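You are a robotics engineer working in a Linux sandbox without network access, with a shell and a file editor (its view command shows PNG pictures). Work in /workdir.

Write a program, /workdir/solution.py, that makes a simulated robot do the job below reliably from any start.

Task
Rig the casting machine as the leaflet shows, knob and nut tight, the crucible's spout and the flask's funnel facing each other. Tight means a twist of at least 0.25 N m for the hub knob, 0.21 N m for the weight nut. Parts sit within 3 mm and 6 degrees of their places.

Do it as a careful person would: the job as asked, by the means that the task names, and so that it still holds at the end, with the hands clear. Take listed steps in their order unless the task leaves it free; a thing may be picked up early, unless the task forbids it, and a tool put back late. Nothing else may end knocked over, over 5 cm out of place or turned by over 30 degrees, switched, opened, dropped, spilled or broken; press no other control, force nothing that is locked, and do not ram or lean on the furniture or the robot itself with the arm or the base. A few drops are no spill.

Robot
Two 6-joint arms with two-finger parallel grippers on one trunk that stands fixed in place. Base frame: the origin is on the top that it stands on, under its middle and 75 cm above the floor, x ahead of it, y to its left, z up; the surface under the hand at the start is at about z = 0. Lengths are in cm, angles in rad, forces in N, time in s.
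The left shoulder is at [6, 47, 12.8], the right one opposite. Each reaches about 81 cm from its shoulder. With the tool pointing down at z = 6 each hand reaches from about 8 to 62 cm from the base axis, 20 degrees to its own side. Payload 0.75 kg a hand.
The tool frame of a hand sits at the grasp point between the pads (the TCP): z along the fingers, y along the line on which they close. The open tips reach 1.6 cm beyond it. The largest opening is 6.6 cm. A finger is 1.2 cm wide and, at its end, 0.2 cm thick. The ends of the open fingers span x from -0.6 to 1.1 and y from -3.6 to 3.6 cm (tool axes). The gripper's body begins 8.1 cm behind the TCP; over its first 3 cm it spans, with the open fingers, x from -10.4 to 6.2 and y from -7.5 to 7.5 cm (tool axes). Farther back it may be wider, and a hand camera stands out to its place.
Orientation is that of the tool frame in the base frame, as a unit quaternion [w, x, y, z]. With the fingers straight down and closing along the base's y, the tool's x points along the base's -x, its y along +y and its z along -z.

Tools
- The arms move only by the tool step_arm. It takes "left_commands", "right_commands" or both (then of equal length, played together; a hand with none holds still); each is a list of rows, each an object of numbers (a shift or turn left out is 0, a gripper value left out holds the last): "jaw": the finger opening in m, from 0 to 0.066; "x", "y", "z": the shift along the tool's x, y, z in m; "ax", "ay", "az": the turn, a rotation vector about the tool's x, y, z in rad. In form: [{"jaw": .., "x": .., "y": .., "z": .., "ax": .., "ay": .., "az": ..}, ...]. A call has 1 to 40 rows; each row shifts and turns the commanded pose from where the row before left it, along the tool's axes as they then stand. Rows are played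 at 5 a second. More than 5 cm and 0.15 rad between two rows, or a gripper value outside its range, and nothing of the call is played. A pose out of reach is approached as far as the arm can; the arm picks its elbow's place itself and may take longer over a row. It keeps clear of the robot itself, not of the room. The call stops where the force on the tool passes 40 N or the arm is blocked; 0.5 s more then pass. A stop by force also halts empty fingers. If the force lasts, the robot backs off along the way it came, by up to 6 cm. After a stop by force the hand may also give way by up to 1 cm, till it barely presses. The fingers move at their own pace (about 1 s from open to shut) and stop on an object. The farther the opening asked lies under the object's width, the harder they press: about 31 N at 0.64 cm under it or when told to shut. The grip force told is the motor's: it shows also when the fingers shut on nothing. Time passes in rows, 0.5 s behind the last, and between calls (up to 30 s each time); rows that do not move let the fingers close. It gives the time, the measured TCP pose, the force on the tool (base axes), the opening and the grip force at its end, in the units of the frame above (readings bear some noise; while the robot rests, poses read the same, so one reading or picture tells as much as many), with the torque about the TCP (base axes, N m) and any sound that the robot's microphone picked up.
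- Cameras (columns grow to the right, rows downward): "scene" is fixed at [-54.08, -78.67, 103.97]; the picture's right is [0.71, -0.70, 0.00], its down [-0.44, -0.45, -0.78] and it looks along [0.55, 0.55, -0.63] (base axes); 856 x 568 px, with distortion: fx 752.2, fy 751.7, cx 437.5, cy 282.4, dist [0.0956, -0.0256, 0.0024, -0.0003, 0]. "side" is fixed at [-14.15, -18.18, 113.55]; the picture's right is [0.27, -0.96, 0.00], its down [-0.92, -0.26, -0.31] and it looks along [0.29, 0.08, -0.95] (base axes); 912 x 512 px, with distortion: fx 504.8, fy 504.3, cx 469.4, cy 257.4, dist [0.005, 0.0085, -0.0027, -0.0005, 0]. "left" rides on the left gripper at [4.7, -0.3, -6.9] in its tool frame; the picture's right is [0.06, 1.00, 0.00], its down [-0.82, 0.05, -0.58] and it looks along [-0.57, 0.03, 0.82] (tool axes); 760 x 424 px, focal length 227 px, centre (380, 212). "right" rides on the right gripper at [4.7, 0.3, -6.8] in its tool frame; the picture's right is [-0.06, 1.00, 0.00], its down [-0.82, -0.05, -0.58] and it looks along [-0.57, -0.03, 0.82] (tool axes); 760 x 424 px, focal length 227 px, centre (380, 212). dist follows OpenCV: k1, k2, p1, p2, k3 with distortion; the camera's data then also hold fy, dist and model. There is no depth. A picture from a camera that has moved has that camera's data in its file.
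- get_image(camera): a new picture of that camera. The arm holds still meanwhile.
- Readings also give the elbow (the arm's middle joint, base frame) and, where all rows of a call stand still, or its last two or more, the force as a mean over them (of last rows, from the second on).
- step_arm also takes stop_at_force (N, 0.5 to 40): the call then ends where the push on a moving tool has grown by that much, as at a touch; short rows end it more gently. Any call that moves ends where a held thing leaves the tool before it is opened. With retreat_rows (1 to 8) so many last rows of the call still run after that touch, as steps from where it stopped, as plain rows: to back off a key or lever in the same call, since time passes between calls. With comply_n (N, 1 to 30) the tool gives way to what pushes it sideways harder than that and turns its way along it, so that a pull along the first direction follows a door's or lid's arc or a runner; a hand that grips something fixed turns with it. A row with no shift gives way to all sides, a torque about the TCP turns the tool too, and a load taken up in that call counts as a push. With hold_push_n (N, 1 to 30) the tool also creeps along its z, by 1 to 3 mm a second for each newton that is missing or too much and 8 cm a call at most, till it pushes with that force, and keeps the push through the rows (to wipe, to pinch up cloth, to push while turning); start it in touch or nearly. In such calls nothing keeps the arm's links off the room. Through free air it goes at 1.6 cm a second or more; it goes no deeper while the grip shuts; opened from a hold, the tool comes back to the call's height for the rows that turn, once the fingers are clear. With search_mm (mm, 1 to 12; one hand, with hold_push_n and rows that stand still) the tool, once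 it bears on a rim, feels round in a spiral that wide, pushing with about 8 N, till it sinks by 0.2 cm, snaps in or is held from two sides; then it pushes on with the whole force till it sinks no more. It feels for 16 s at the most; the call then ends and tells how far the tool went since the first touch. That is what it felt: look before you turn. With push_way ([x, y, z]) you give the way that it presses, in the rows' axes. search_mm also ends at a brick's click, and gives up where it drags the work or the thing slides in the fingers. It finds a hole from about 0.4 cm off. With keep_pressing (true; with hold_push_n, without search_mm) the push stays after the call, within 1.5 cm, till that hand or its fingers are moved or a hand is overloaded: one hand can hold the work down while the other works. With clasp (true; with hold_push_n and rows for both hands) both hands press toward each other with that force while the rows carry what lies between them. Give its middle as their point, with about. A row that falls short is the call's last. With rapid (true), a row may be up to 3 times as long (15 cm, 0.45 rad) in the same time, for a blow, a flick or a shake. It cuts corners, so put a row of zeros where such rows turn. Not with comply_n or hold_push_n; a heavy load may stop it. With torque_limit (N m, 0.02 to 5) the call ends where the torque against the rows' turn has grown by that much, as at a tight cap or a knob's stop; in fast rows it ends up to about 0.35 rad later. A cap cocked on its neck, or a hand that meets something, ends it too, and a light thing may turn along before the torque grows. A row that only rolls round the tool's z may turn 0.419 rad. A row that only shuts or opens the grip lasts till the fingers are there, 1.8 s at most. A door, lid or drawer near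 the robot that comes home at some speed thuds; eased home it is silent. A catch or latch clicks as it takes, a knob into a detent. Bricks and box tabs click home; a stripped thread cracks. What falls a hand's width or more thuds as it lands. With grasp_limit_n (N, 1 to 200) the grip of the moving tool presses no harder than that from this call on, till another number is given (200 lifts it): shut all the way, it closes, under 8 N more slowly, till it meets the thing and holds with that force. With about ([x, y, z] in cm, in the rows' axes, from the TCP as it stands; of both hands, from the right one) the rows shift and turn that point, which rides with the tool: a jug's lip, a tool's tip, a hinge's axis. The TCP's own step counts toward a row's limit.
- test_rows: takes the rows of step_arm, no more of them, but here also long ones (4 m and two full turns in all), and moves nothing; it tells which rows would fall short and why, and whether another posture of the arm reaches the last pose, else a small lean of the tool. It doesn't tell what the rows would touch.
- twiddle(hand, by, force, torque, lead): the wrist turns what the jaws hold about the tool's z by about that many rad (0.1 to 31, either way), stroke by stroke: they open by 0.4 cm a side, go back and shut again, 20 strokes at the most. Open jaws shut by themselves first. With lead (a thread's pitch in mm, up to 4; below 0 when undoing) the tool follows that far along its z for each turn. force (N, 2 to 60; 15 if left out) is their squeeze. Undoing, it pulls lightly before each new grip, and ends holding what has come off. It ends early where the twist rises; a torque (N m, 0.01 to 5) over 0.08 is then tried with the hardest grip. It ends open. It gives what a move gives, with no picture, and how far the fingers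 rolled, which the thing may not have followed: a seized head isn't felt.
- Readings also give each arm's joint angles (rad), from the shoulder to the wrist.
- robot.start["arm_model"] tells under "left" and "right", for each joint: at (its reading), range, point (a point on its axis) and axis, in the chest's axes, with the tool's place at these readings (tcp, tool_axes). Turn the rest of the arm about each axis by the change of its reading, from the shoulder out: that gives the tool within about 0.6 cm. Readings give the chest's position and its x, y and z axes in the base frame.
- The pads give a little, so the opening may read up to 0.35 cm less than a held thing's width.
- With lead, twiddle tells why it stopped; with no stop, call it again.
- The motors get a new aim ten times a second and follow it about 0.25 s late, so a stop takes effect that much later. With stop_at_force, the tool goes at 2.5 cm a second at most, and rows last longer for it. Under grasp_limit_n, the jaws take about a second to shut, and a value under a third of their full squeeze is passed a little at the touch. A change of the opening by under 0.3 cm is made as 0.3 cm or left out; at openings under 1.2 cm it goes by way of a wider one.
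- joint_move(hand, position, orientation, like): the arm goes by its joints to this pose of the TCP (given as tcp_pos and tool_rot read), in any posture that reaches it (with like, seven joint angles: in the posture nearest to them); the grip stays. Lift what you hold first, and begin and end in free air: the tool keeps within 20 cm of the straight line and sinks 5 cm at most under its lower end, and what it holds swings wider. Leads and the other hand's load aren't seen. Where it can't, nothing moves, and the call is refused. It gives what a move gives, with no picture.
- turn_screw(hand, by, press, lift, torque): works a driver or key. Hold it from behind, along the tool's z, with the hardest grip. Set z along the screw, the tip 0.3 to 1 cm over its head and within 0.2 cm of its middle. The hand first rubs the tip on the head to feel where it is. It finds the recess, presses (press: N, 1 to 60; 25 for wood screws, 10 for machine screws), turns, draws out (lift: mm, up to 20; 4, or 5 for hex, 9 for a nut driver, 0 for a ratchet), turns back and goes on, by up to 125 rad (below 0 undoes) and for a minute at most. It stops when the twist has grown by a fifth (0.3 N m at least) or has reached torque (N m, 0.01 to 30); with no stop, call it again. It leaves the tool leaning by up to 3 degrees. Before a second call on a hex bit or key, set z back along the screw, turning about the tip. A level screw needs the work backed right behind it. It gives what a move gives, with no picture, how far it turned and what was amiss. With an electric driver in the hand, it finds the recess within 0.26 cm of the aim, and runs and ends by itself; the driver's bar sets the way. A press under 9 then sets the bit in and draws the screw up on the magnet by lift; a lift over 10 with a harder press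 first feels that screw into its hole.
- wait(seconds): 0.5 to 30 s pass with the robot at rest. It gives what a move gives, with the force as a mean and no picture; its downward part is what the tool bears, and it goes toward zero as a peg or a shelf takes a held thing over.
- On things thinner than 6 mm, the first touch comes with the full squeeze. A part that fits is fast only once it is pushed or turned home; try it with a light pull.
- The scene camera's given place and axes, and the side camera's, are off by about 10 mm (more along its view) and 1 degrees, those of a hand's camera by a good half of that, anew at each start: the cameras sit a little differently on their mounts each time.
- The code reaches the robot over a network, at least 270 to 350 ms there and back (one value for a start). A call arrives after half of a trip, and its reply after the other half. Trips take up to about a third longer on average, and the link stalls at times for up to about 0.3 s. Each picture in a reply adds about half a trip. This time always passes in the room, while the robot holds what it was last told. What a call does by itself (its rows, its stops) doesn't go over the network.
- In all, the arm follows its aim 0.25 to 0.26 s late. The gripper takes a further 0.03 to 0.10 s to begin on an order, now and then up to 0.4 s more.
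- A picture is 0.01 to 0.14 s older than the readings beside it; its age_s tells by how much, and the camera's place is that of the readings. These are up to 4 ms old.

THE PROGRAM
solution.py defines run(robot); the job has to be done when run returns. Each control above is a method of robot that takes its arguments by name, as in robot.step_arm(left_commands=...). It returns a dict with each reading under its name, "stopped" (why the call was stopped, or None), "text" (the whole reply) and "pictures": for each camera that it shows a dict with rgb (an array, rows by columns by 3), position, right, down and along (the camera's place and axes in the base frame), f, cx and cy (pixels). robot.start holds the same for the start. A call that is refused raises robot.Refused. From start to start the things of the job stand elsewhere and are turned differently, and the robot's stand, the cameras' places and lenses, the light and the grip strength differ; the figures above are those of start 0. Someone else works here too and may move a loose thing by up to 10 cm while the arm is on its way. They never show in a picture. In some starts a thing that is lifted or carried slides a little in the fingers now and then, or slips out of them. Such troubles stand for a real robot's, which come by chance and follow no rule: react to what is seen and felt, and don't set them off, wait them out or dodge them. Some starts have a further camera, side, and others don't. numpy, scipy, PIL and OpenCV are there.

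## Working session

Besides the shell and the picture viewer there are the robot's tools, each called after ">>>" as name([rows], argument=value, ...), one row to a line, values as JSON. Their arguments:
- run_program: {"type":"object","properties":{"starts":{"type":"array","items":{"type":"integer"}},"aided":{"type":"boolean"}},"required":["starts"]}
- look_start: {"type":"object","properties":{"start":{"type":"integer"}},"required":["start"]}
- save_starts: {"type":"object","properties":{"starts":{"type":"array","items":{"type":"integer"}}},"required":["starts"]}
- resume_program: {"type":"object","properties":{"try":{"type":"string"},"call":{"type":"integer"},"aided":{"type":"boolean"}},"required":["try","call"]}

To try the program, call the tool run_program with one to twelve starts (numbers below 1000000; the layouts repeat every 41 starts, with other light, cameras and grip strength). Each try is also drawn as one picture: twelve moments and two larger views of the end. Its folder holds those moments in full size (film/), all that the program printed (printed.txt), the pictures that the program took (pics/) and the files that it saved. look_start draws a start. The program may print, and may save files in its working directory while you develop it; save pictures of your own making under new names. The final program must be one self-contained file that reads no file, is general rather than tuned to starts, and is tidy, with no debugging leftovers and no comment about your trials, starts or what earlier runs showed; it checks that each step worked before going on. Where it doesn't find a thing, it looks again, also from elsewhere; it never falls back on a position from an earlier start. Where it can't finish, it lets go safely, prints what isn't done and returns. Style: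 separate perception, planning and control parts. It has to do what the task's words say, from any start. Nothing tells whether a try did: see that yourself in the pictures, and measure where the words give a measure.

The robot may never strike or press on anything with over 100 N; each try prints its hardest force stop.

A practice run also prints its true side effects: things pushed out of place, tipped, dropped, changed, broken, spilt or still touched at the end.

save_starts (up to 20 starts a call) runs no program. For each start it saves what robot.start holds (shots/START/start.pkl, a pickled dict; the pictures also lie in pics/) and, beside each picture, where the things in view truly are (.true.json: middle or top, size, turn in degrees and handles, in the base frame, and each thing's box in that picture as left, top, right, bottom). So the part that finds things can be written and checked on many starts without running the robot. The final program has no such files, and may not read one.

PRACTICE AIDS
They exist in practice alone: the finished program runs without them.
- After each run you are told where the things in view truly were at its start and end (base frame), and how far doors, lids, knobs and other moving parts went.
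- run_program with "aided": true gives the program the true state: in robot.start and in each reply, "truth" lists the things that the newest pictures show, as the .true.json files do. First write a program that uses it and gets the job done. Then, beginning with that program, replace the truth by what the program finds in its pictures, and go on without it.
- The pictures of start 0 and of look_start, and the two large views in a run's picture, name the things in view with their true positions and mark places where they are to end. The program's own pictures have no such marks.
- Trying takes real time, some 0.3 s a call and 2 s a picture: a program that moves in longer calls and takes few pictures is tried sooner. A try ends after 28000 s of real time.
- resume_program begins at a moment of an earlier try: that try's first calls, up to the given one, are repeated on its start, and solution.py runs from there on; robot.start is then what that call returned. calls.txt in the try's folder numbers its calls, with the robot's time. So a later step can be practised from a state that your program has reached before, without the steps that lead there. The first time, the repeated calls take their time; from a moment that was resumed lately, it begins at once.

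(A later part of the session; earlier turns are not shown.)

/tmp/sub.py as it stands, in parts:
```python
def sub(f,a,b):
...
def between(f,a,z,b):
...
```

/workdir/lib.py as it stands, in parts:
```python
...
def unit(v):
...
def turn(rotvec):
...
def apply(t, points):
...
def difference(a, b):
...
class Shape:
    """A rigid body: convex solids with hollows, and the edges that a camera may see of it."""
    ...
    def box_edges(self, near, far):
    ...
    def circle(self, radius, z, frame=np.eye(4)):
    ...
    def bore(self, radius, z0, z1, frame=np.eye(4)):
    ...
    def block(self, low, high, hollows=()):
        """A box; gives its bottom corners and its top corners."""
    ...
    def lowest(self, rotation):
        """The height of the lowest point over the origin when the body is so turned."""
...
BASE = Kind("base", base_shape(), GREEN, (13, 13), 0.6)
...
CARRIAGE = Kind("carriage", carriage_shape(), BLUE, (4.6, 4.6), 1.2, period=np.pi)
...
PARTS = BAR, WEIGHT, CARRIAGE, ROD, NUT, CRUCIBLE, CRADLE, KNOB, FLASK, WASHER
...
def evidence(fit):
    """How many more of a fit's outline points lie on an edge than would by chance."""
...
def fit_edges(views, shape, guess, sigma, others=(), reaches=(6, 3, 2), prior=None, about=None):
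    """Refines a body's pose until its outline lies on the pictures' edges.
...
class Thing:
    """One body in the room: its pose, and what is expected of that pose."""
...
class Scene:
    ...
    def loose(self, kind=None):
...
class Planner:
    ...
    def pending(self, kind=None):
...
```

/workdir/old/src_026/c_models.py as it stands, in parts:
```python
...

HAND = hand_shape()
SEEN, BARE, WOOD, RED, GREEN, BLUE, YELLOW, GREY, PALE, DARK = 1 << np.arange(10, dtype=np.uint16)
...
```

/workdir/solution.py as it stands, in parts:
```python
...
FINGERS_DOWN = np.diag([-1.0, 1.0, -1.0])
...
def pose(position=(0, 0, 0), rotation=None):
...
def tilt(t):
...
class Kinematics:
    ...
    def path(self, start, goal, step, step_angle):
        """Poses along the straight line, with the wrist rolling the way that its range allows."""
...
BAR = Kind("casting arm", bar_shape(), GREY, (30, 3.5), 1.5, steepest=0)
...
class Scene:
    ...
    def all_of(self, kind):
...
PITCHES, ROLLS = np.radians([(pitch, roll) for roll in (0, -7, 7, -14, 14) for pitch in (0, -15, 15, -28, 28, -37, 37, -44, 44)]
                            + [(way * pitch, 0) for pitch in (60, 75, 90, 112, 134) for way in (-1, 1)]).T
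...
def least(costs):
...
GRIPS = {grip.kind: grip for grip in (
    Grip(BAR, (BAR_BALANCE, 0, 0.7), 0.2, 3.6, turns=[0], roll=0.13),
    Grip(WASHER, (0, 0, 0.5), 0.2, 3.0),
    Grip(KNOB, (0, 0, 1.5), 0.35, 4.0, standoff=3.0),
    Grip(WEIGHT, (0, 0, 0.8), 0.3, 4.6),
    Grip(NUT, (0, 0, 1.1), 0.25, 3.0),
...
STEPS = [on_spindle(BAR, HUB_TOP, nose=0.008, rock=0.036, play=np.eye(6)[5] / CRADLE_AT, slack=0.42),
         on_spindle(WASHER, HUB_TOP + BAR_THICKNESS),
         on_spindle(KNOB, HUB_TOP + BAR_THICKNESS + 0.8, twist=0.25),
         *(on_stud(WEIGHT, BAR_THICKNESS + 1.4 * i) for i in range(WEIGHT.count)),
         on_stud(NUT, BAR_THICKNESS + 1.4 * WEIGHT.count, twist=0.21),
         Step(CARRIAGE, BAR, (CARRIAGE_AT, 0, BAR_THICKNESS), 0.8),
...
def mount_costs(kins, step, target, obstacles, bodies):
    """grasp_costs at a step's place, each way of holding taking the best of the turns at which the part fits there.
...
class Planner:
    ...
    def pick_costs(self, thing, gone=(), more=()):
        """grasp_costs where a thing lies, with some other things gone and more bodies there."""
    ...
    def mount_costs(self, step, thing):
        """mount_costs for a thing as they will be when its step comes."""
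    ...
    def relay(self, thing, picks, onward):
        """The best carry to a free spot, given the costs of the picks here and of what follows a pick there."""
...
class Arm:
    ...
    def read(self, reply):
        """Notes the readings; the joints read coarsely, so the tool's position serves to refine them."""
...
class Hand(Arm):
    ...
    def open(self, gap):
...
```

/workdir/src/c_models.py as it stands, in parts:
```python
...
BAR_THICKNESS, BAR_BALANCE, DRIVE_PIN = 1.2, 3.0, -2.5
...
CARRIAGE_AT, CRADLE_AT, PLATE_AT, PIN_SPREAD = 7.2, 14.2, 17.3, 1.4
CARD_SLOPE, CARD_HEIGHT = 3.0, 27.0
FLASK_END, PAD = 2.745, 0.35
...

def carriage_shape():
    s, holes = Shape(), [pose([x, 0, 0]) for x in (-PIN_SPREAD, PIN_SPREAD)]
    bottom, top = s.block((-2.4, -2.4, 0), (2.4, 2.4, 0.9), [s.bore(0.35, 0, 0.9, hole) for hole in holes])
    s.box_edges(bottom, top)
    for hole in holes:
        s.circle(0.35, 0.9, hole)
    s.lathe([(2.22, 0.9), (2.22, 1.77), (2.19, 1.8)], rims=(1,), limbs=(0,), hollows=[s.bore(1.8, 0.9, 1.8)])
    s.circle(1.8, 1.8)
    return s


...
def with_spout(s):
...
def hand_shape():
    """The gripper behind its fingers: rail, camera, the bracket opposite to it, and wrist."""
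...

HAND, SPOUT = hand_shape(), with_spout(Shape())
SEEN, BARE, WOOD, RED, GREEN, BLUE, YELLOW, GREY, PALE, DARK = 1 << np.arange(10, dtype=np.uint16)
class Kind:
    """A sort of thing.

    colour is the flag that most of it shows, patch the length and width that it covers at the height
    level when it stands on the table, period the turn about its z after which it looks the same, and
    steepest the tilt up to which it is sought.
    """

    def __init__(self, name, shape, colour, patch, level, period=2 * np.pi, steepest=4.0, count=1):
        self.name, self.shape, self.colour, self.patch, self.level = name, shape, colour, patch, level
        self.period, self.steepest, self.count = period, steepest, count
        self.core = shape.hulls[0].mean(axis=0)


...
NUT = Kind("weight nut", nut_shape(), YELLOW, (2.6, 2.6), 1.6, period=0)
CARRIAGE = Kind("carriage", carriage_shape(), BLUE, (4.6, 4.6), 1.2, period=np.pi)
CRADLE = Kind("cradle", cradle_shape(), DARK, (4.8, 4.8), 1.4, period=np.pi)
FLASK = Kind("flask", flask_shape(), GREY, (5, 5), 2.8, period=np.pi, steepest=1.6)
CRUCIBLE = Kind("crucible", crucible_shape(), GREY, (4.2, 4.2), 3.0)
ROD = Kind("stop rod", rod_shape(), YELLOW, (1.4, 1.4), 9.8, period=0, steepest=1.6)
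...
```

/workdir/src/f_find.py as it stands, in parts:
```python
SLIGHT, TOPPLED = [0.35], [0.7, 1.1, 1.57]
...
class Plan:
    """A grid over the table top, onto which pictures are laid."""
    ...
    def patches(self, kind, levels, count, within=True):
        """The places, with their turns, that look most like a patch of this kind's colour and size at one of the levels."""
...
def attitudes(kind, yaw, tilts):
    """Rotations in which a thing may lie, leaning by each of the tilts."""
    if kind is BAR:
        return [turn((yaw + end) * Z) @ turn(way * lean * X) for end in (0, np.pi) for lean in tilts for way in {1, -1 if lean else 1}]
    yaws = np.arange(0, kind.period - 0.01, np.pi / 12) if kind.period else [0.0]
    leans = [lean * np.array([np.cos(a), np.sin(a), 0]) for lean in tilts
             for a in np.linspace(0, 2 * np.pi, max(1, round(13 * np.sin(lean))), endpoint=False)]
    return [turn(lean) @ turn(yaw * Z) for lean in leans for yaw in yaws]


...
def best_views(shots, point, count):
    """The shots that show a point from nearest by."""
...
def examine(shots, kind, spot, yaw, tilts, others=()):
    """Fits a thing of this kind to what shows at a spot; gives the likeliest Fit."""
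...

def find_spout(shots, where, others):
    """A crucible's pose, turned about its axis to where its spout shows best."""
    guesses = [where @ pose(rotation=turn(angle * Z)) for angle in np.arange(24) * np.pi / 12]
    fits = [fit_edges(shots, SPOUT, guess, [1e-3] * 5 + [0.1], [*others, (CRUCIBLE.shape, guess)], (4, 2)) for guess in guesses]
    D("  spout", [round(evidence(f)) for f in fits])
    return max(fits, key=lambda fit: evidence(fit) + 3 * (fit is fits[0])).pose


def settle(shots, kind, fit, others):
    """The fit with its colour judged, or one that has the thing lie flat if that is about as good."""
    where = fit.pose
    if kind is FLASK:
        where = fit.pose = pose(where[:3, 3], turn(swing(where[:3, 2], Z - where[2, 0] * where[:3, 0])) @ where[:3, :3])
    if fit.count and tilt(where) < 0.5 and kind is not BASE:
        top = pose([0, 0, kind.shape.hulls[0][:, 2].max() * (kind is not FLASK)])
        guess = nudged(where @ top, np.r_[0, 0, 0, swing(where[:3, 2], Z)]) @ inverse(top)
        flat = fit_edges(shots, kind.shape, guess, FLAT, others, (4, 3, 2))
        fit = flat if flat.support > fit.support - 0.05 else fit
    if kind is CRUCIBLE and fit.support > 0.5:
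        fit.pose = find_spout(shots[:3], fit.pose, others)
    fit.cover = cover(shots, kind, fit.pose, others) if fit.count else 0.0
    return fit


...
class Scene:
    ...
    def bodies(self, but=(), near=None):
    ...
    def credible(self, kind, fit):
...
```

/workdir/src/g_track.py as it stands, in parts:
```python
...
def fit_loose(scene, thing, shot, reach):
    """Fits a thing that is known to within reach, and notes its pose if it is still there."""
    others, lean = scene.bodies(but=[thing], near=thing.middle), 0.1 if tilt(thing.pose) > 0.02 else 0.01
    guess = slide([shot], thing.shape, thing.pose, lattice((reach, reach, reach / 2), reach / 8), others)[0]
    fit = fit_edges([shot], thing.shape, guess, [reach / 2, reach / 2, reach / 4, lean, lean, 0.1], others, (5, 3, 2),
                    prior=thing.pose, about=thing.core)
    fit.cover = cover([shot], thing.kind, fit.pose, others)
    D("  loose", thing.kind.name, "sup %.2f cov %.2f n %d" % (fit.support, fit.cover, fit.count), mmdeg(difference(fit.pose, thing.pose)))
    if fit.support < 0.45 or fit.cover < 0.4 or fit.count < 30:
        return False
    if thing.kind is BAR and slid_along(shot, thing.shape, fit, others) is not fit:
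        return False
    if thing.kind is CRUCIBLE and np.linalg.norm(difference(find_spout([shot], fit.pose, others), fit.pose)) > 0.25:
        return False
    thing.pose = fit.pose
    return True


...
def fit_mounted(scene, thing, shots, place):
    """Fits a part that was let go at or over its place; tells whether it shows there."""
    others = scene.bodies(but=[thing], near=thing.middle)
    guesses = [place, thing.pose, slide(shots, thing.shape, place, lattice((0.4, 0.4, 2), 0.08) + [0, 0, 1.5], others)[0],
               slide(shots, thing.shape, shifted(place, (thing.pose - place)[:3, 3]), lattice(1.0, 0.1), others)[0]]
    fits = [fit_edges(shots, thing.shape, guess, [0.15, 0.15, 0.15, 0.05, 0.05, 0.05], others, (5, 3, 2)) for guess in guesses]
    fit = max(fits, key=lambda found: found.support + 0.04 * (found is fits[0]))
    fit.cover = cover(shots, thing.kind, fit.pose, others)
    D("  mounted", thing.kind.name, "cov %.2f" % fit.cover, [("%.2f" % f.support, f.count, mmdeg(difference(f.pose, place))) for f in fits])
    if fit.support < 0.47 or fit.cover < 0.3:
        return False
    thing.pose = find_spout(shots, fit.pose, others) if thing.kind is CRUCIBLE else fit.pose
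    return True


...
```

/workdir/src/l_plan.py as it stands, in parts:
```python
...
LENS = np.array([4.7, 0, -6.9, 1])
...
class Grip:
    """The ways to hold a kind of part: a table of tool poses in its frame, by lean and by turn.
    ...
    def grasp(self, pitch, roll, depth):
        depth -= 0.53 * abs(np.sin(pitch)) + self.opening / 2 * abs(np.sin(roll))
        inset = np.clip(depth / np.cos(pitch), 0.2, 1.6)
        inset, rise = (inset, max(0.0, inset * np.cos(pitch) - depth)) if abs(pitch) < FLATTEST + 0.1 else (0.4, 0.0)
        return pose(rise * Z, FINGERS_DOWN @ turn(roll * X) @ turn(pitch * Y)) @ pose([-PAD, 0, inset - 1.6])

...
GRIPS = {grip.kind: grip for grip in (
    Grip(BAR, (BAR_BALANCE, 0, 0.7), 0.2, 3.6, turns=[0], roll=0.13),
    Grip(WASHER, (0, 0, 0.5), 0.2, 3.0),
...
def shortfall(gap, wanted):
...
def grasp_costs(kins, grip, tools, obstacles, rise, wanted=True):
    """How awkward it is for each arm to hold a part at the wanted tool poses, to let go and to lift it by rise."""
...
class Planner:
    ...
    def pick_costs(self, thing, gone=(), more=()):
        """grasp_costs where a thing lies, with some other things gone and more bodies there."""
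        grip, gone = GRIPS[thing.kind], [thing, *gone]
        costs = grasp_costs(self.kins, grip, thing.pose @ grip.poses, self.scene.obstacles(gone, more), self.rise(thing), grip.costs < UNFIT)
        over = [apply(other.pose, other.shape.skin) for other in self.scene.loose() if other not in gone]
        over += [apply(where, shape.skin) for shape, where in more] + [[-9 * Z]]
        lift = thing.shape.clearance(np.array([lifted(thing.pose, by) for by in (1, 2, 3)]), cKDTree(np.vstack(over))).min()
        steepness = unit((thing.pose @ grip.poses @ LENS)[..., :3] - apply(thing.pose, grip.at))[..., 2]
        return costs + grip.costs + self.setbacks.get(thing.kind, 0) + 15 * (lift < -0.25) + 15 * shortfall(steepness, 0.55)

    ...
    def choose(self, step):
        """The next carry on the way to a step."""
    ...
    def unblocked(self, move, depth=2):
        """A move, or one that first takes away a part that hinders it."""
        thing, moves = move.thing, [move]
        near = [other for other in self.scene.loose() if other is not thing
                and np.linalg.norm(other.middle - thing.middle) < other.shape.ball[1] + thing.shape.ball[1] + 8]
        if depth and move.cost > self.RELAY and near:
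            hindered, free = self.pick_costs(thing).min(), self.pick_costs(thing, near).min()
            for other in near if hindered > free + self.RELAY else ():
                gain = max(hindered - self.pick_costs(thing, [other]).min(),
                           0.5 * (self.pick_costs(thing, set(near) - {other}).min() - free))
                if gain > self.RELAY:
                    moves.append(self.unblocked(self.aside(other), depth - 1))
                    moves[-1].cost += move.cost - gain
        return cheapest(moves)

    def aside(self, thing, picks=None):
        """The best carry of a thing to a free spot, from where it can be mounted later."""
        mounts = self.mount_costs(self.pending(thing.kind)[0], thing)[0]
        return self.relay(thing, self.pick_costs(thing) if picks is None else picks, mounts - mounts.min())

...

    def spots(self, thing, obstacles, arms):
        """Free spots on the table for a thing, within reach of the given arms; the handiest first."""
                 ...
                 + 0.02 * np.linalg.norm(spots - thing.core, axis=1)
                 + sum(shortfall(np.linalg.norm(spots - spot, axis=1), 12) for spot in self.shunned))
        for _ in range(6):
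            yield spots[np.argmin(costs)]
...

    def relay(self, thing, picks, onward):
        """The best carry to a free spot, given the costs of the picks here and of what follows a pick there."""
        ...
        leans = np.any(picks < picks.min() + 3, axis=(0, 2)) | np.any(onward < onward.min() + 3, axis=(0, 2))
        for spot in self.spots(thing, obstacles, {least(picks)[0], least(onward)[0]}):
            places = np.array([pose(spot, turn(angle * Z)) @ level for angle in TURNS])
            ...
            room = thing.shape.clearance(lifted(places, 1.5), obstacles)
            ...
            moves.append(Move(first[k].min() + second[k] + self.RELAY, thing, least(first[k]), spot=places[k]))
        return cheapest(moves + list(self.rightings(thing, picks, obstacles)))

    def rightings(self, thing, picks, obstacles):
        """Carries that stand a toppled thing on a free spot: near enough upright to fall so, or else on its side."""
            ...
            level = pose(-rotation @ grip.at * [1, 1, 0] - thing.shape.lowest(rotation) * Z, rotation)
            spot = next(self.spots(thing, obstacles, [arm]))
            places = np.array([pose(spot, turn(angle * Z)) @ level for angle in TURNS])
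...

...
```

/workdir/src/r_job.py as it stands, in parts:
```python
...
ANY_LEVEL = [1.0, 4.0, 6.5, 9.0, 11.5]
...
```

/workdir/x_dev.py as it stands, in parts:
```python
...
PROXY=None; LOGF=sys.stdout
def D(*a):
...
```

View /tmp/m.png

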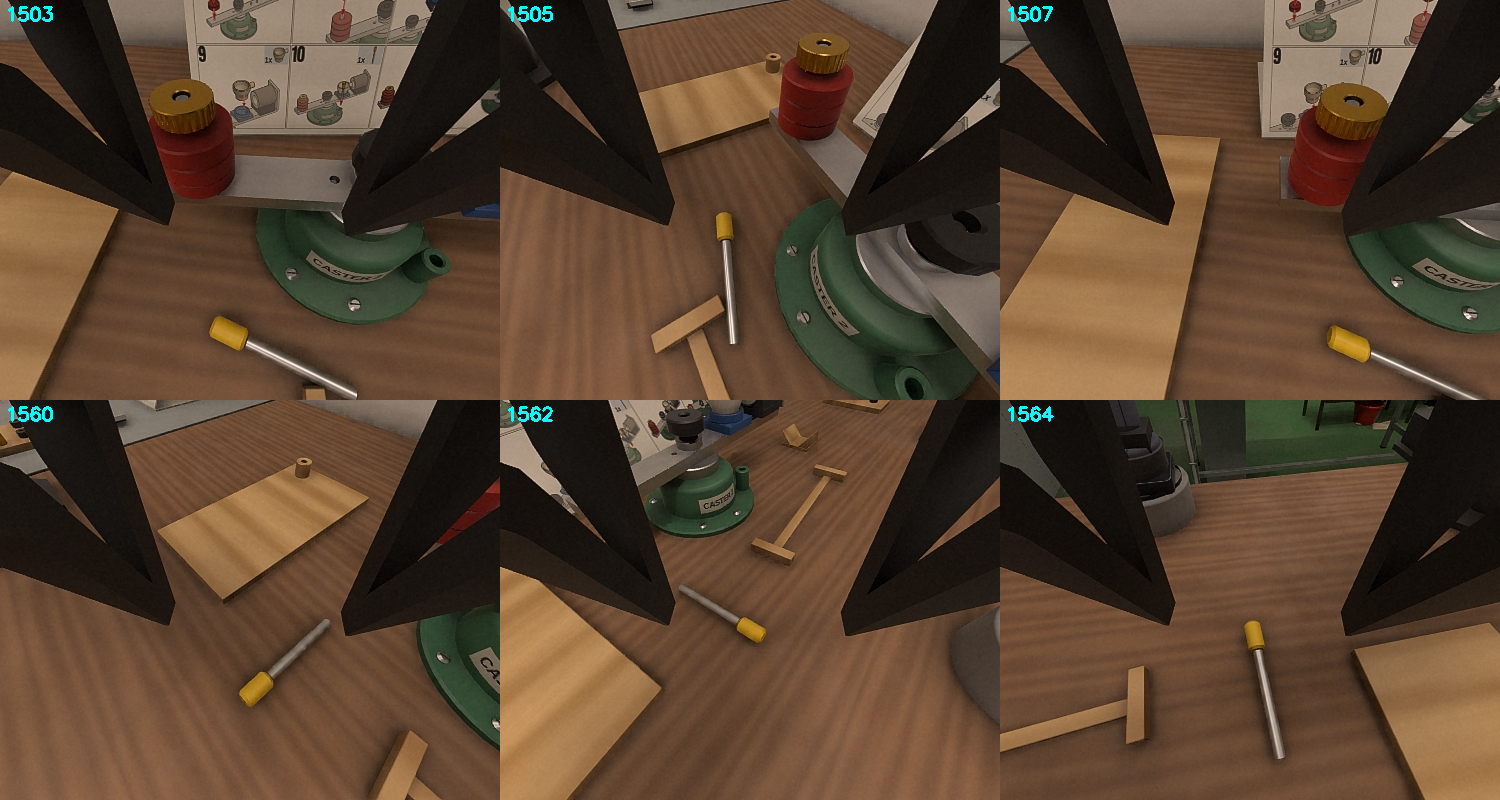

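```bash
cd /workdir && cat > srv.py <<'E'
# ./py srv.py RUN N [NAME] & : replays RUN up to call N with the run's own solution, then serves ./ask NAME script.py
import sys,os,ast,io,traceback,contextlib,glob,time
run,N=sys.argv[1],int(sys.argv[2]); name=sys.argv[3] if len(sys.argv)>3 else 'a'
G={'__name__':'sol'}; exec(compile(open('/workdir/runs/%s/solution.py'%run).read(),'solution.py','exec'),G)
G['PROXY']=P=G['Proxy'](None,'/workdir/runs/'+run,N,record=False); D=G['D']; G['D']=lambda *a:None
try: G['main'](P)
except G['EndOfRecord'] as e:
    tb=e.__traceback__; fr=[]
    while tb: fr.append(tb.tb_frame); tb=tb.tb_next
G['D']=D; G['FR']={f.f_code.co_name:f.f_locals for f in fr}; G['job']=G['FR']['main']['job']; G['scene']=G['job'].scene; G['planner']=G['job'].planner
def reload(*names):
    """all functions and methods from src, and the named assignments"""
    for f in sorted(glob.glob('/workdir/src/*.py')):
        for n in ast.parse(open(f).read()).body:
            run_=lambda node,ns: exec(compile(ast.Module([node],[]),f,'exec'),G,ns)
            if isinstance(n,ast.FunctionDef) and n.name!='main': run_(n,G)
            elif isinstance(n,ast.Assign) and any(isinstance(x,ast.Name) and x.id in names for t in n.targets for x in ast.walk(t)): run_(n,G)
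            elif isinstance(n,ast.ClassDef):
                if n.name not in G: run_(n,G); continue
                for m in n.body:
                    if isinstance(m,(ast.FunctionDef,ast.Assign)) and getattr(m,'name','')!='__init__':
                        ns={}; run_(m,ns)
                        for k,v in ns.items(): setattr(G[n.name],k,v)
G['reload']=reload; G['time']=time
q='/tmp/srv_'+name; open(q+'.ready','w').close()
while True:
    if os.path.exists(q+'.in'):
        src=open(q+'.in').read(); os.remove(q+'.in'); out=io.StringIO()
        with contextlib.redirect_stdout(out):
            G['LOGF']=out
            try: exec(src,G)
            except BaseException: traceback.print_exc(file=out,limit=-3)
        open(q+'.tmp','w').write(out.getvalue()); os.rename(q+'.tmp',q+'.out')
    time.sleep(0.1)
E
cat > ask <<'E'
#!/bin/bash
q=/tmp/srv_$1; while [ ! -e $q.ready ]; do sleep 1; done; rm -f $q.out; cat > $q.in0; mv $q.in0 $q.in; while [ ! -e $q.out ]; do sleep 0.2; done; cat $q.out
E
chmod +x ask
rm -f /tmp/srv_*; (./py srv.py 034_start33 1564 a >/tmp/a.log 2>&1 &) ; (./py srv.py 034_start35 53 b >/tmp/b.log 2>&1 &) ; ./ask b <<'E'
bar=scene.all_of(BAR)[0]; print(bar.pose, list(FR))
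grip=GRIPS[BAR]; pc=planner.pick_costs(bar); mc=planner.mount_costs(STEPS[0],bar)[0]
print(pc.min(), mc.min(), least(pc))
for l in range(len(PITCHES)):
    if pc[:,l].min()<100: print(l,np.degrees([PITCHES[l],ROLLS[l]]).round(),pc[:,l,[0,12]].round(1).ravel(),grip.costs[l,[0,12]].round(1))
m=planner.relay(bar,pc,mc); print(m.cost,m.choice,m.spot)
print([ (round(np.degrees(tilt(bar.pose@grip.poses[l,0]@pose(rotation=FINGERS_DOWN))))) for l in range(0,45,9)])
E
```

```text
[[ 0.1   0.93 -0.34 18.39]
 [-1.    0.09 -0.04 -1.22]
 [-0.    0.34  0.94  0.58]
 [ 0.    0.    0.    1.  ]] ['<module>', 'main', 'work', 'attempt', 'advance', 'verify', 'views_of', 'travel', 'follow', 'send', 'call']
1000.247605719009 0.6000005625184118 (0, 0, 0)
1017.3222213962432 (1, 3, 12) [[ 0.26  0.97  0.   11.72]
 [-0.97  0.26  0.   -0.6 ]
 [ 0.    0.    1.    0.  ]
 [ 0.    0.    0.    1.  ]]
[20, 27, 13, 34, 6]
```

```bash
cd /workdir && (./py srv.py 034_start37 758 c >/tmp/c.log 2>&1 &) ; cat > /tmp/e.py <<'E'
from sub import *
P='l_plan.py'; H='q_hand.py'; F='f_find.py'; J='r_job.py'; G='g_track.py'; M='c_models.py'
sub(P,"""        depth -= 0.53 * abs(np.sin(pitch)) + self.opening / 2 * abs(np.sin(roll))
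""","""        slant = abs(np.sin(roll)) / 2
        depth = max(depth - 0.53 * abs(np.sin(pitch)) - self.opening * slant, self.width * slant - 0.15)
""")
sub(P,"3.6, turns=[0], roll=0.13)","3.6, turns=[0], roll=0.25)")
sub(P,"""        grip, gone = GRIPS[thing.kind], [thing, *gone]
        costs = grasp_costs(self.kins, grip, thing.pose @ grip.poses, self""","""        grip, gone = GRIPS[thing.kind], [thing, *gone]
        tools = thing.pose @ grip.poses
        costs = grasp_costs(self.kins, grip, tools, self""")
sub(P,"""        steepness = unit((thing.pose @ grip.poses @ LENS)[..., :3] - apply(thing.pose, grip.at))[..., 2]
        return costs + grip.costs + self.setbacks.get(thing.kind, 0) + 15 * (lift < -0.25) + 15 * shortfall(steepness, 0.55)""",
"""        outlook = unit((tools @ LENS)[..., :3] - apply(thing.pose, grip.at))[..., 2]
        tips = np.array([(x, way * grip.opening / 2, 1.6, 1) for x in (-0.15, 0.9) for way in (-1, 1)])
        height = (tools @ tips.T)[..., 2, :].min(axis=-1) - thing.pose[2, 3] - thing.shape.lowest(thing.pose[:3, :3])
        return (costs + grip.costs + self.setbacks.get(thing.kind, 0) + 15 * (lift < -0.25) + 15 * shortfall(outlook, 0.55)
                + 40 * shortfall(height, 0.05))""")
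# spots away from what is hindered
sub(P,"moves.append(self.unblocked(self.aside(other), depth - 1))","moves.append(self.unblocked(self.aside(other, away=[thing.core]), depth - 1))")
sub(P,'''    def aside(self, thing, picks=None):
        """The best carry of a thing to a free spot, from where it can be mounted later."""''','''    def aside(self, thing, picks=None, away=()):
        """The best carry of a thing to a free spot, from where it can be mounted later, and far away from some points."""''')
sub(P,"mounts - mounts.min())","mounts - mounts.min(), away)")
sub(P,"def spots(self, thing, obstacles, arms):","def spots(self, thing, obstacles, arms, away):")
sub(P,"""                 + sum(shortfall(np.linalg.norm(spots - spot, axis=1), 12) for spot in self.shunned))""",
"""                 + sum(shortfall(np.linalg.norm(spots - spot, axis=1), 12) for spot in self.shunned)
                 + sum(shortfall(np.linalg.norm(spots - point, axis=1), 25) for point in away))""")
sub(P,"def relay(self, thing, picks, onward):","def relay(self, thing, picks, onward, away=()):")
sub(P,"{least(picks)[0], least(onward)[0]}):","{least(picks)[0], least(onward)[0]}, away):")
sub(P,"self.rightings(thing, picks, obstacles)))","self.rightings(thing, picks, obstacles, away)))")
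sub(P,"def rightings(self, thing, picks, obstacles):","def rightings(self, thing, picks, obstacles, away):")
sub(P,"next(self.spots(thing, obstacles, [arm]))","next(self.spots(thing, obstacles, [arm], away))")
# telltales
sub(M,'''def carriage_shape():
    s, holes = Shape(), [pose([x, 0, 0]) for x in (-PIN_SPREAD, PIN_SPREAD)]
    bottom, top = s.block((-2.4, -2.4, 0), (2.4, 2.4, 0.9), [s.bore(0.35, 0, 0.9, hole) for hole in holes])
    s.box_edges(bottom, top)
    for hole in holes:
        s.circle(0.35, 0.9, hole)
''','''def with_pin_holes(s):
    for hole in PIN_HOLES:
        s.circle(0.35, 0.9, hole)
    return s


def carriage_shape():
    s = with_pin_holes(Shape())
    s.box_edges(*s.block((-2.4, -2.4, 0), (2.4, 2.4, 0.9), [s.bore(0.35, 0, 0.9, hole) for hole in PIN_HOLES]))
''')
sub(M,'''    s, holes = Shape(), [pose([x, 0, 0]) for x in (-PIN_SPREAD, PIN_SPREAD)]
    s.block((-2.4, -2.6, 0), (2.4, 2.6, 0.9), [s.bore(0.355, 0, 0.9, hole) for hole in holes])
    for hole in holes:
        s.circle(0.355, 0.9, hole)
''','''    s = with_pin_holes(Shape())
    s.block((-2.4, -2.6, 0), (2.4, 2.6, 0.9), [s.bore(0.35, 0, 0.9, hole) for hole in PIN_HOLES])
''')
sub(M,"CARD_SLOPE, CARD_HEIGHT =","PIN_HOLES = [pose([x, 0, 0]) for x in (-PIN_SPREAD, PIN_SPREAD)]\nCARD_SLOPE, CARD_HEIGHT =")
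sub(M,"HAND, SPOUT = hand_shape(), with_spout(Shape())","HAND = hand_shape()")
sub(M,"""and
    steepest the tilt up to which it is sought.
""","""and
    steepest the tilt up to which it is sought. If only a small feature tells how it is turned, telltale
    is that feature's shape and the number of turns at which to try it.
""")
sub(M,"steepest=4.0, count=1):","steepest=4.0, count=1, telltale=None):")
sub(M,"self.period, self.steepest, self.count = period, steepest, count","self.period, self.steepest, self.count, self.telltale = period, steepest, count, telltale")
sub(M,"(4.6, 4.6), 1.2, period=np.pi)","(4.6, 4.6), 1.2, period=np.pi, telltale=(with_pin_holes(Shape()), 2))")
sub(M,"(4.2, 4.2), 3.0)","(4.2, 4.2), 3.0, telltale=(with_spout(Shape()), 24))")
between(F,"def find_spout(","def settle(",'''def find_turn(shots, kind, where, others):
    """A thing's pose, turned about its axis to where its telltale shows best, if it has one."""
    if not kind.telltale:
        return where
    feature, count = kind.telltale
    guesses = [where @ pose(rotation=turn(angle * Z)) for angle in np.arange(count) * kind.period / count]
    sigma = [1e-3] * 5 + [0.1 if count > 2 else 1e-3]
    fits = [fit_edges(shots, feature, guess, sigma, [*others, (kind.shape, guess)], (4, 2)) for guess in guesses]
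    D("  turn", [round(evidence(f)) for f in fits])
    return max(fits, key=lambda fit: evidence(fit) + 3 * (fit is fits[0])).pose


''')
sub(F,"""    if kind is CRUCIBLE and fit.support > 0.5:
        fit.pose = find_spout(shots[:3], fit.pose, others)""","""    if fit.support > 0.5:
        fit.pose = find_turn(shots[:3], kind, fit.pose, others)""")
sub(G,"    if thing.kind is CRUCIBLE and np.linalg.norm(difference(find_spout([shot], fit.pose, others), fit.pose)) > 0.25:","    if np.linalg.norm(difference(find_turn([shot], thing.kind, fit.pose, others), fit.pose)) > 0.25:")
sub(G,"find_spout(shots, fit.pose, others) if thing.kind is CRUCIBLE else fit.pose","find_turn(shots, CRUCIBLE, fit.pose, others) if thing.kind is CRUCIBLE else fit.pose")
E
./py /tmp/e.py; python3 build.py x_dev.py;  ./ask b <<'E'
reload()
GRIPS[BAR]=Grip(BAR, (BAR_BALANCE, 0, 0.7), 0.2, 3.6, turns=[0], roll=0.25)
bar=scene.all_of(BAR)[0]
grip=GRIPS[BAR]; pc=planner.pick_costs(bar); mc=planner.mount_costs(STEPS[0],bar)[0]
for l in range(len(PITCHES)):
    if pc[:,l].min()<100: print(l,np.degrees([PITCHES[l],ROLLS[l]]).round(),pc[:,l,[0,12]].round(1).ravel(),grip.costs[l,[0,12]].round(1))
m=planner.choose(STEPS[0]); print(m.cost,m.thing.kind.name,m.choice,m.spot)
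E
./ask a <<'E'
reload(); shots=FR['search']['shots']; print(len(shots), list(FR))
tr=[t for t in PROXY.truth if 'rod' in t['name']]; print(tr)
near=best_views(shots,np.array([20.08,8.85,6]),5)
plan=Plan(near,[])
for spot,yaw in plan.patches(ROD,[ROD.level,*ANY_LEVEL],4): print(spot)
E
```

```text
Traceback (most recent call last):
  File "/workdir/srv.py", line 22, in reload
    ns={}; run_(m,ns)
           ~~~~^^^^^^
  File "/workdir/srv.py", line 15, in <lambda>
    run_=lambda node,ns: exec(compile(ast.Module([node],[]),f,'exec'),G,ns)
                         ~~~~^^^^^^^^^^^^^^^^^^^^^^^^^^^^^^^^^^^^^^^^^^^^^^
  File "/workdir/src/f_find.py", line 12, in <module>
    SPOTS = np.dstack(np.meshgrid(*map(np.arange, LOW, HIGH, (PITCH, PITCH)), indexing="ij"))
                                                  ^^^
NameError: name 'LOW' is not defined
Traceback (most recent call last):
  File "/workdir/srv.py", line 22, in reload
    ns={}; run_(m,ns)
           ~~~~^^^^^^
  File "/workdir/srv.py", line 15, in <lambda>
    run_=lambda node,ns: exec(compile(ast.Module([node],[]),f,'exec'),G,ns)
                         ~~~~^^^^^^^^^^^^^^^^^^^^^^^^^^^^^^^^^^^^^^^^^^^^^^
  File "/workdir/src/f_find.py", line 12, in <module>
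    SPOTS = np.dstack(np.meshgrid(*map(np.arange, LOW, HIGH, (PITCH, PITCH)), indexing="ij"))
                                                  ^^^
NameError: name 'LOW' is not defined
```

```bash
cd /workdir && sed -i 's/ns={}; run_(m,ns)/ns=dict(vars(G[n.name])); old=dict(ns); run_(m,ns); ns={k:v for k,v in ns.items() if old.get(k) is not v}/' srv.py && python3 - <<'E'
s=open('/workdir/srv.py').read()
a=s.index('def reload'); b=s.index("G['reload']")
open('/tmp/rl.py','w').write("import ast,glob\nG=globals()\n"+s[a:b]+"\nreload()\nfor k in PARTS+(BASE,): k.telltale=None\nCARRIAGE.telltale=None\nreload('PIN_HOLES'); CARRIAGE.telltale=(with_pin_holes(Shape()),2); CRUCIBLE.telltale=(with_spout(Shape()),24)\n")
E
for n in a b c; do ./ask $n < /tmp/rl.py; done; ./ask b <<'E'
GRIPS[BAR]=Grip(BAR, (BAR_BALANCE, 0, 0.7), 0.2, 3.6, turns=[0], roll=0.25)
bar=scene.all_of(BAR)[0]
grip=GRIPS[BAR]; pc=planner.pick_costs(bar); mc=planner.mount_costs(STEPS[0],bar)[0]
for l in range(len(PITCHES)):
    if pc[:,l].min()<100: print(l,np.degrees([PITCHES[l],ROLLS[l]]).round(),pc[:,l,[0,12]].round(1).ravel(),grip.costs[l,[0,12]].round(1))
m=planner.choose(STEPS[0]); print(m.cost,m.thing.kind.name,m.choice,m.spot)
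E
./ask a <<'E'
shots=FR['search']['shots']; print(len(shots), list(FR))
tr=[t for t in PROXY.truth if 'rod' in t['name']]; print(tr)
near=best_views(shots,np.array([20.08,8.85,6]),5)
plan=Plan(near,[])
for spot,yaw in plan.patches(ROD,[ROD.level,*ANY_LEVEL],4): print(spot)
E
./ask c <<'E'
st=planner.pending()[0]; t=scene.loose(st.kind)[0]
print(planner.pick_costs(t).min(), planner.pick_costs(t,scene.all_of(CRUCIBLE)).min())
m=planner.choose(st); print(m.cost,m.thing.kind.name,m.choice,m.spot[:3,3])
m.thing.pose=m.spot
m=planner.choose(st); print(m.cost,m.thing.kind.name,m.choice,m.spot)
E
```

```text
27 [  0. -14.] [1020.6 1011.6 1020.6   13.5] [6.1 6.1]
28 [-15. -14.] [1025.4 1013.8 1025.4   13.8] [6.1 6.1]
30 [-28. -14.] [1030.8 1014.8 1030.8   16.3] [6.1 6.1]
36 [ 0. 14.] [1011.6 1020.6   13.3 1020.6] [6.1 6.1]
38 [15. 14.] [1012.1 1024.9   12.1 1024.9] [6.1 6.1]
31.583758657317475 casting arm (1, 36, 0) [[  0.26   0.97   0.    24.22]
 [ -0.97   0.26   0.   -65.6 ]
 [  0.     0.     1.     0.  ]
 [  0.     0.     0.     1.  ]]
3 ['<module>', 'main', 'work', 'attempt', 'advance', 'carry_out', 'set_down', 'lose', 'search', 'views_of', 'travel', 'follow', 'send', 'call']
[{'name': 'stop rod', 'centre': [23.9, 9.2, 0.6], 'size': [1.4, 1.4, 10.0], 'yaw': -101.0, 'tilt': 88, 'foot_top_z': [-0.4, 1.6]}]
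[20.5  9.   1. ]
[19.  11.   6.5]
[24.   7.5  9. ]
[-10.   40.    6.5]
13.236527218401177 8.195350321650473
16.256829566622713 crucible (1, 0, 0) [ 52.5 -38.5   0. ]
15.030834924305553 carriage (1, 8, 18) None
```

```bash
cd /workdir && cat > /tmp/e.py <<'E'
from sub import *
P='l_plan.py'; H='q_hand.py'; F='f_find.py'; J='r_job.py'; G='g_track.py'; M='c_models.py'
sub(F,"for a in np.linspace(0, 2 * np.pi, max(1, round(13 * np.sin(lean))), endpoint=False)]","for a in np.linspace(0, 2 * np.pi, max(1, round((48 if kind is ROD else 13) * np.sin(lean))), endpoint=False)]")
E
./py /tmp/e.py; ./ask a <<'E'
reload(); print(ROD.core, ROD.shape.ball)
spot=np.array([20.5,9,1.])
for tilts in ([1.57],[1.54],SLIGHT+TOPPLED):
    t0=time.time(); f=examine(near,ROD,spot,0,tilts,scene.bodies(near=spot)); print(f.support,f.count,f.cover,f.pose[:3,3],apply(f.pose,[0,0,5]),tilt(f.pose),time.time()-t0, scene.credible(ROD,f))
E
grep -n "def slide" -A22 src/d_view.py; grep -n "def fit_edges" -A32 src/d_view.py
```

```text
[-0.   -0.    9.17] (array([0., 0., 5.]), np.float64(5.030159043211258))
0.550227181776305 418 1.0 [29.22  8.75  0.21] [24.23  8.78  0.55] 1.503062195194199 0.29636430740356445 True
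0.5379464823292475 417 1.0 [29.22  8.74  0.26] [24.23  8.77  0.57] 1.509388633475584 0.2900683879852295 True
0.550227181776305 418 1.0 [29.22  8.75  0.21] [24.23  8.78  0.55] 1.503062195194199 0.6537618637084961 True
216:def slide(views, shape, guess, shifts, others=(), least=0):
217-    """Tries a body at many shifts; gives the pose whose outline meets the most edges, and that share.
218-
219-    An outline of under least points counts as that long.
220-    """
221-    total, count = np.zeros(len(shifts)), 0
222-    for view in views:
223-        points, tangents = view.outline(shape, guess, others, pitch=4.0)
224-        thin = slice(None, None, len(points) // 120 + 1)
225-        pixels, normals = view.normals(guess, points[thin], tangents[thin])
226-        seen = apply(inverse(view.camera) @ guess, points[thin]).astype(np.float32)
227-        moves = (shifts @ view.camera[:3, :3]).astype(np.float32)
228-        scale = np.float32(view.f) / np.maximum(seen[:, 2:] + moves[:, 2], 1)
229-        column, row = (np.clip((seen[:, i, None] + moves[:, i]) * scale + np.float32(view.centre[i] + 1), 0,
230-                               view.size[i] - 1).astype(np.int32) for i in (0, 1))
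231-        layer = np.round(np.arctan2(normals[:, 1], normals[:, 0]) * view.DIRECTIONS / np.pi).astype(np.int32)
232-        index = ((layer % view.DIRECTIONS)[:, None] * int(view.size[1]) + row) * int(view.size[0]) + column
233-        total += view.ridges.ravel().take(index).sum(axis=0)
234-        count += len(pixels)
235-    best = np.argmax(total)
236-    return shifted(guess, shifts[best]), total[best] / 255 / max(count, least, Match.FEWEST)
237-
238-
195:def fit_edges(views, shape, guess, sigma, others=(), reaches=(6, 3, 2), prior=None, about=None):
196-    """Refines a body's pose until its outline lies on the pictures' edges.
197-
198-    sigma holds the standard errors of the prior pose (the guess, if none is given): three shifts
199-    of the point about (its origin, if none is given) and three turns.
200-    """
201-    where, prior = guess, guess if prior is None else prior
202-    lever = carried(np.zeros(3) if about is None else about - prior[:3, 3])
203-    pull = lever.T @ np.diag(1 / np.asarray(sigma, float) ** 2) @ lever
204-    for reach in reaches:
205-        matches = list(filter(None, (Match(view, shape, where, others, reach) for view in views)))
206-        if not matches:
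207-            return Fit(guess)
208-        for width in narrowing(reach):
209-            information, push = map(sum, zip(*(match.equations(where, width) for match in matches)))
210-            where = nudged(where, np.linalg.solve(information + pull, push + pull @ difference(prior, where)))
211-    counts = [match.count for match in matches]
212-    return Fit(where, np.average([match.support(where) for match in matches], weights=counts), sum(counts),
213-               np.linalg.inv(information + pull))
214-
215-
216-def slide(views, shape, guess, shifts, others=(), least=0):
217-    """Tries a body at many shifts; gives the pose whose outline meets the most edges, and that share.
218-
219-    An outline of under least points counts as that long.
220-    """
221-    total, count = np.zeros(len(shifts)), 0
222-    for view in views:
223-        points, tangents = view.outline(shape, guess, others, pitch=4.0)
224-        thin = slice(None, None, len(points) // 120 + 1)
225-        pixels, normals = view.normals(guess, points[thin], tangents[thin])
226-        seen = apply(inverse(view.camera) @ guess, points[thin]).astype(np.float32)
227-        moves = (shifts @ view.camera[:3, :3]).astype(np.float32)
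```

```bash
cd /workdir && ./ask a <<'E'
f=examine(near,ROD,spot,0,[1.57],scene.bodies(near=spot)); rod=Thing(ROD,f.pose); scene.things=[t for t in scene.things if t.kind is not ROD]+[rod]
st=STEPS[-1]; pc=planner.pick_costs(rod); mc=planner.mount_costs(st,rod)[0]
for l in range(len(PITCHES)):
    if pc[:,l].min()<100: print(l,np.degrees([PITCHES[l],ROLLS[l]]).round(),pc[:,l].min(axis=1).round(1),pc[:,l].argmin(axis=1),mc[:,l].min(axis=1).round(1), GRIPS[ROD].costs[l].min())
print(mc[:,:9].min(axis=2).round(1), GRIPS[ROD].costs[:9].min(axis=1))
m=planner.choose(st); print(m.cost,m.choice,m.spot)
E
```

```text
47 [-75.   0.] [   6.9 1000.1] [14 13] [1011.3 1011.3] 0.0
48 [75.  0.] [   6.9 1000.1] [2 1] [1011.3 1011.3] 0.0
49 [-90.   0.] [0.2 1.8] [13 13] [1015.8 1015.8] 0.0
50 [90.  0.] [0.3 2. ] [1 1] [1015.8 1015.8] 0.0
51 [-112.    0.] [ 1.  10.4] [13 12] [1023.9 1023.9] 0.0
52 [112.   0.] [29.  46.8] [2 0] [1023.9 1023.9] 0.0
53 [-134.    0.] [35.1 54. ] [14 11] [1033.8 1033.8] 0.0
54 [134.   0.] [ 63.  118.2] [ 1 23] [1033.8 1033.8] 0.0
[[1000.  1001.4 1001.4    2.4    2.4    3.5    3.5    4.5    4.5]
 [   0.5    1.4    1.4    2.4    2.4    3.5    3.5    4.5    4.5]] [0. 0. 0. 0. 0. 0. 0. 0. 0.]
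20.366991721492113 (0, np.int64(47), 14) [[ 0.59  0.64 -0.5  24.58]
 [-0.68  0.73  0.13  7.77]
 [ 0.45  0.26  0.86  0.15]
 [ 0.    0.    0.    1.  ]]
```

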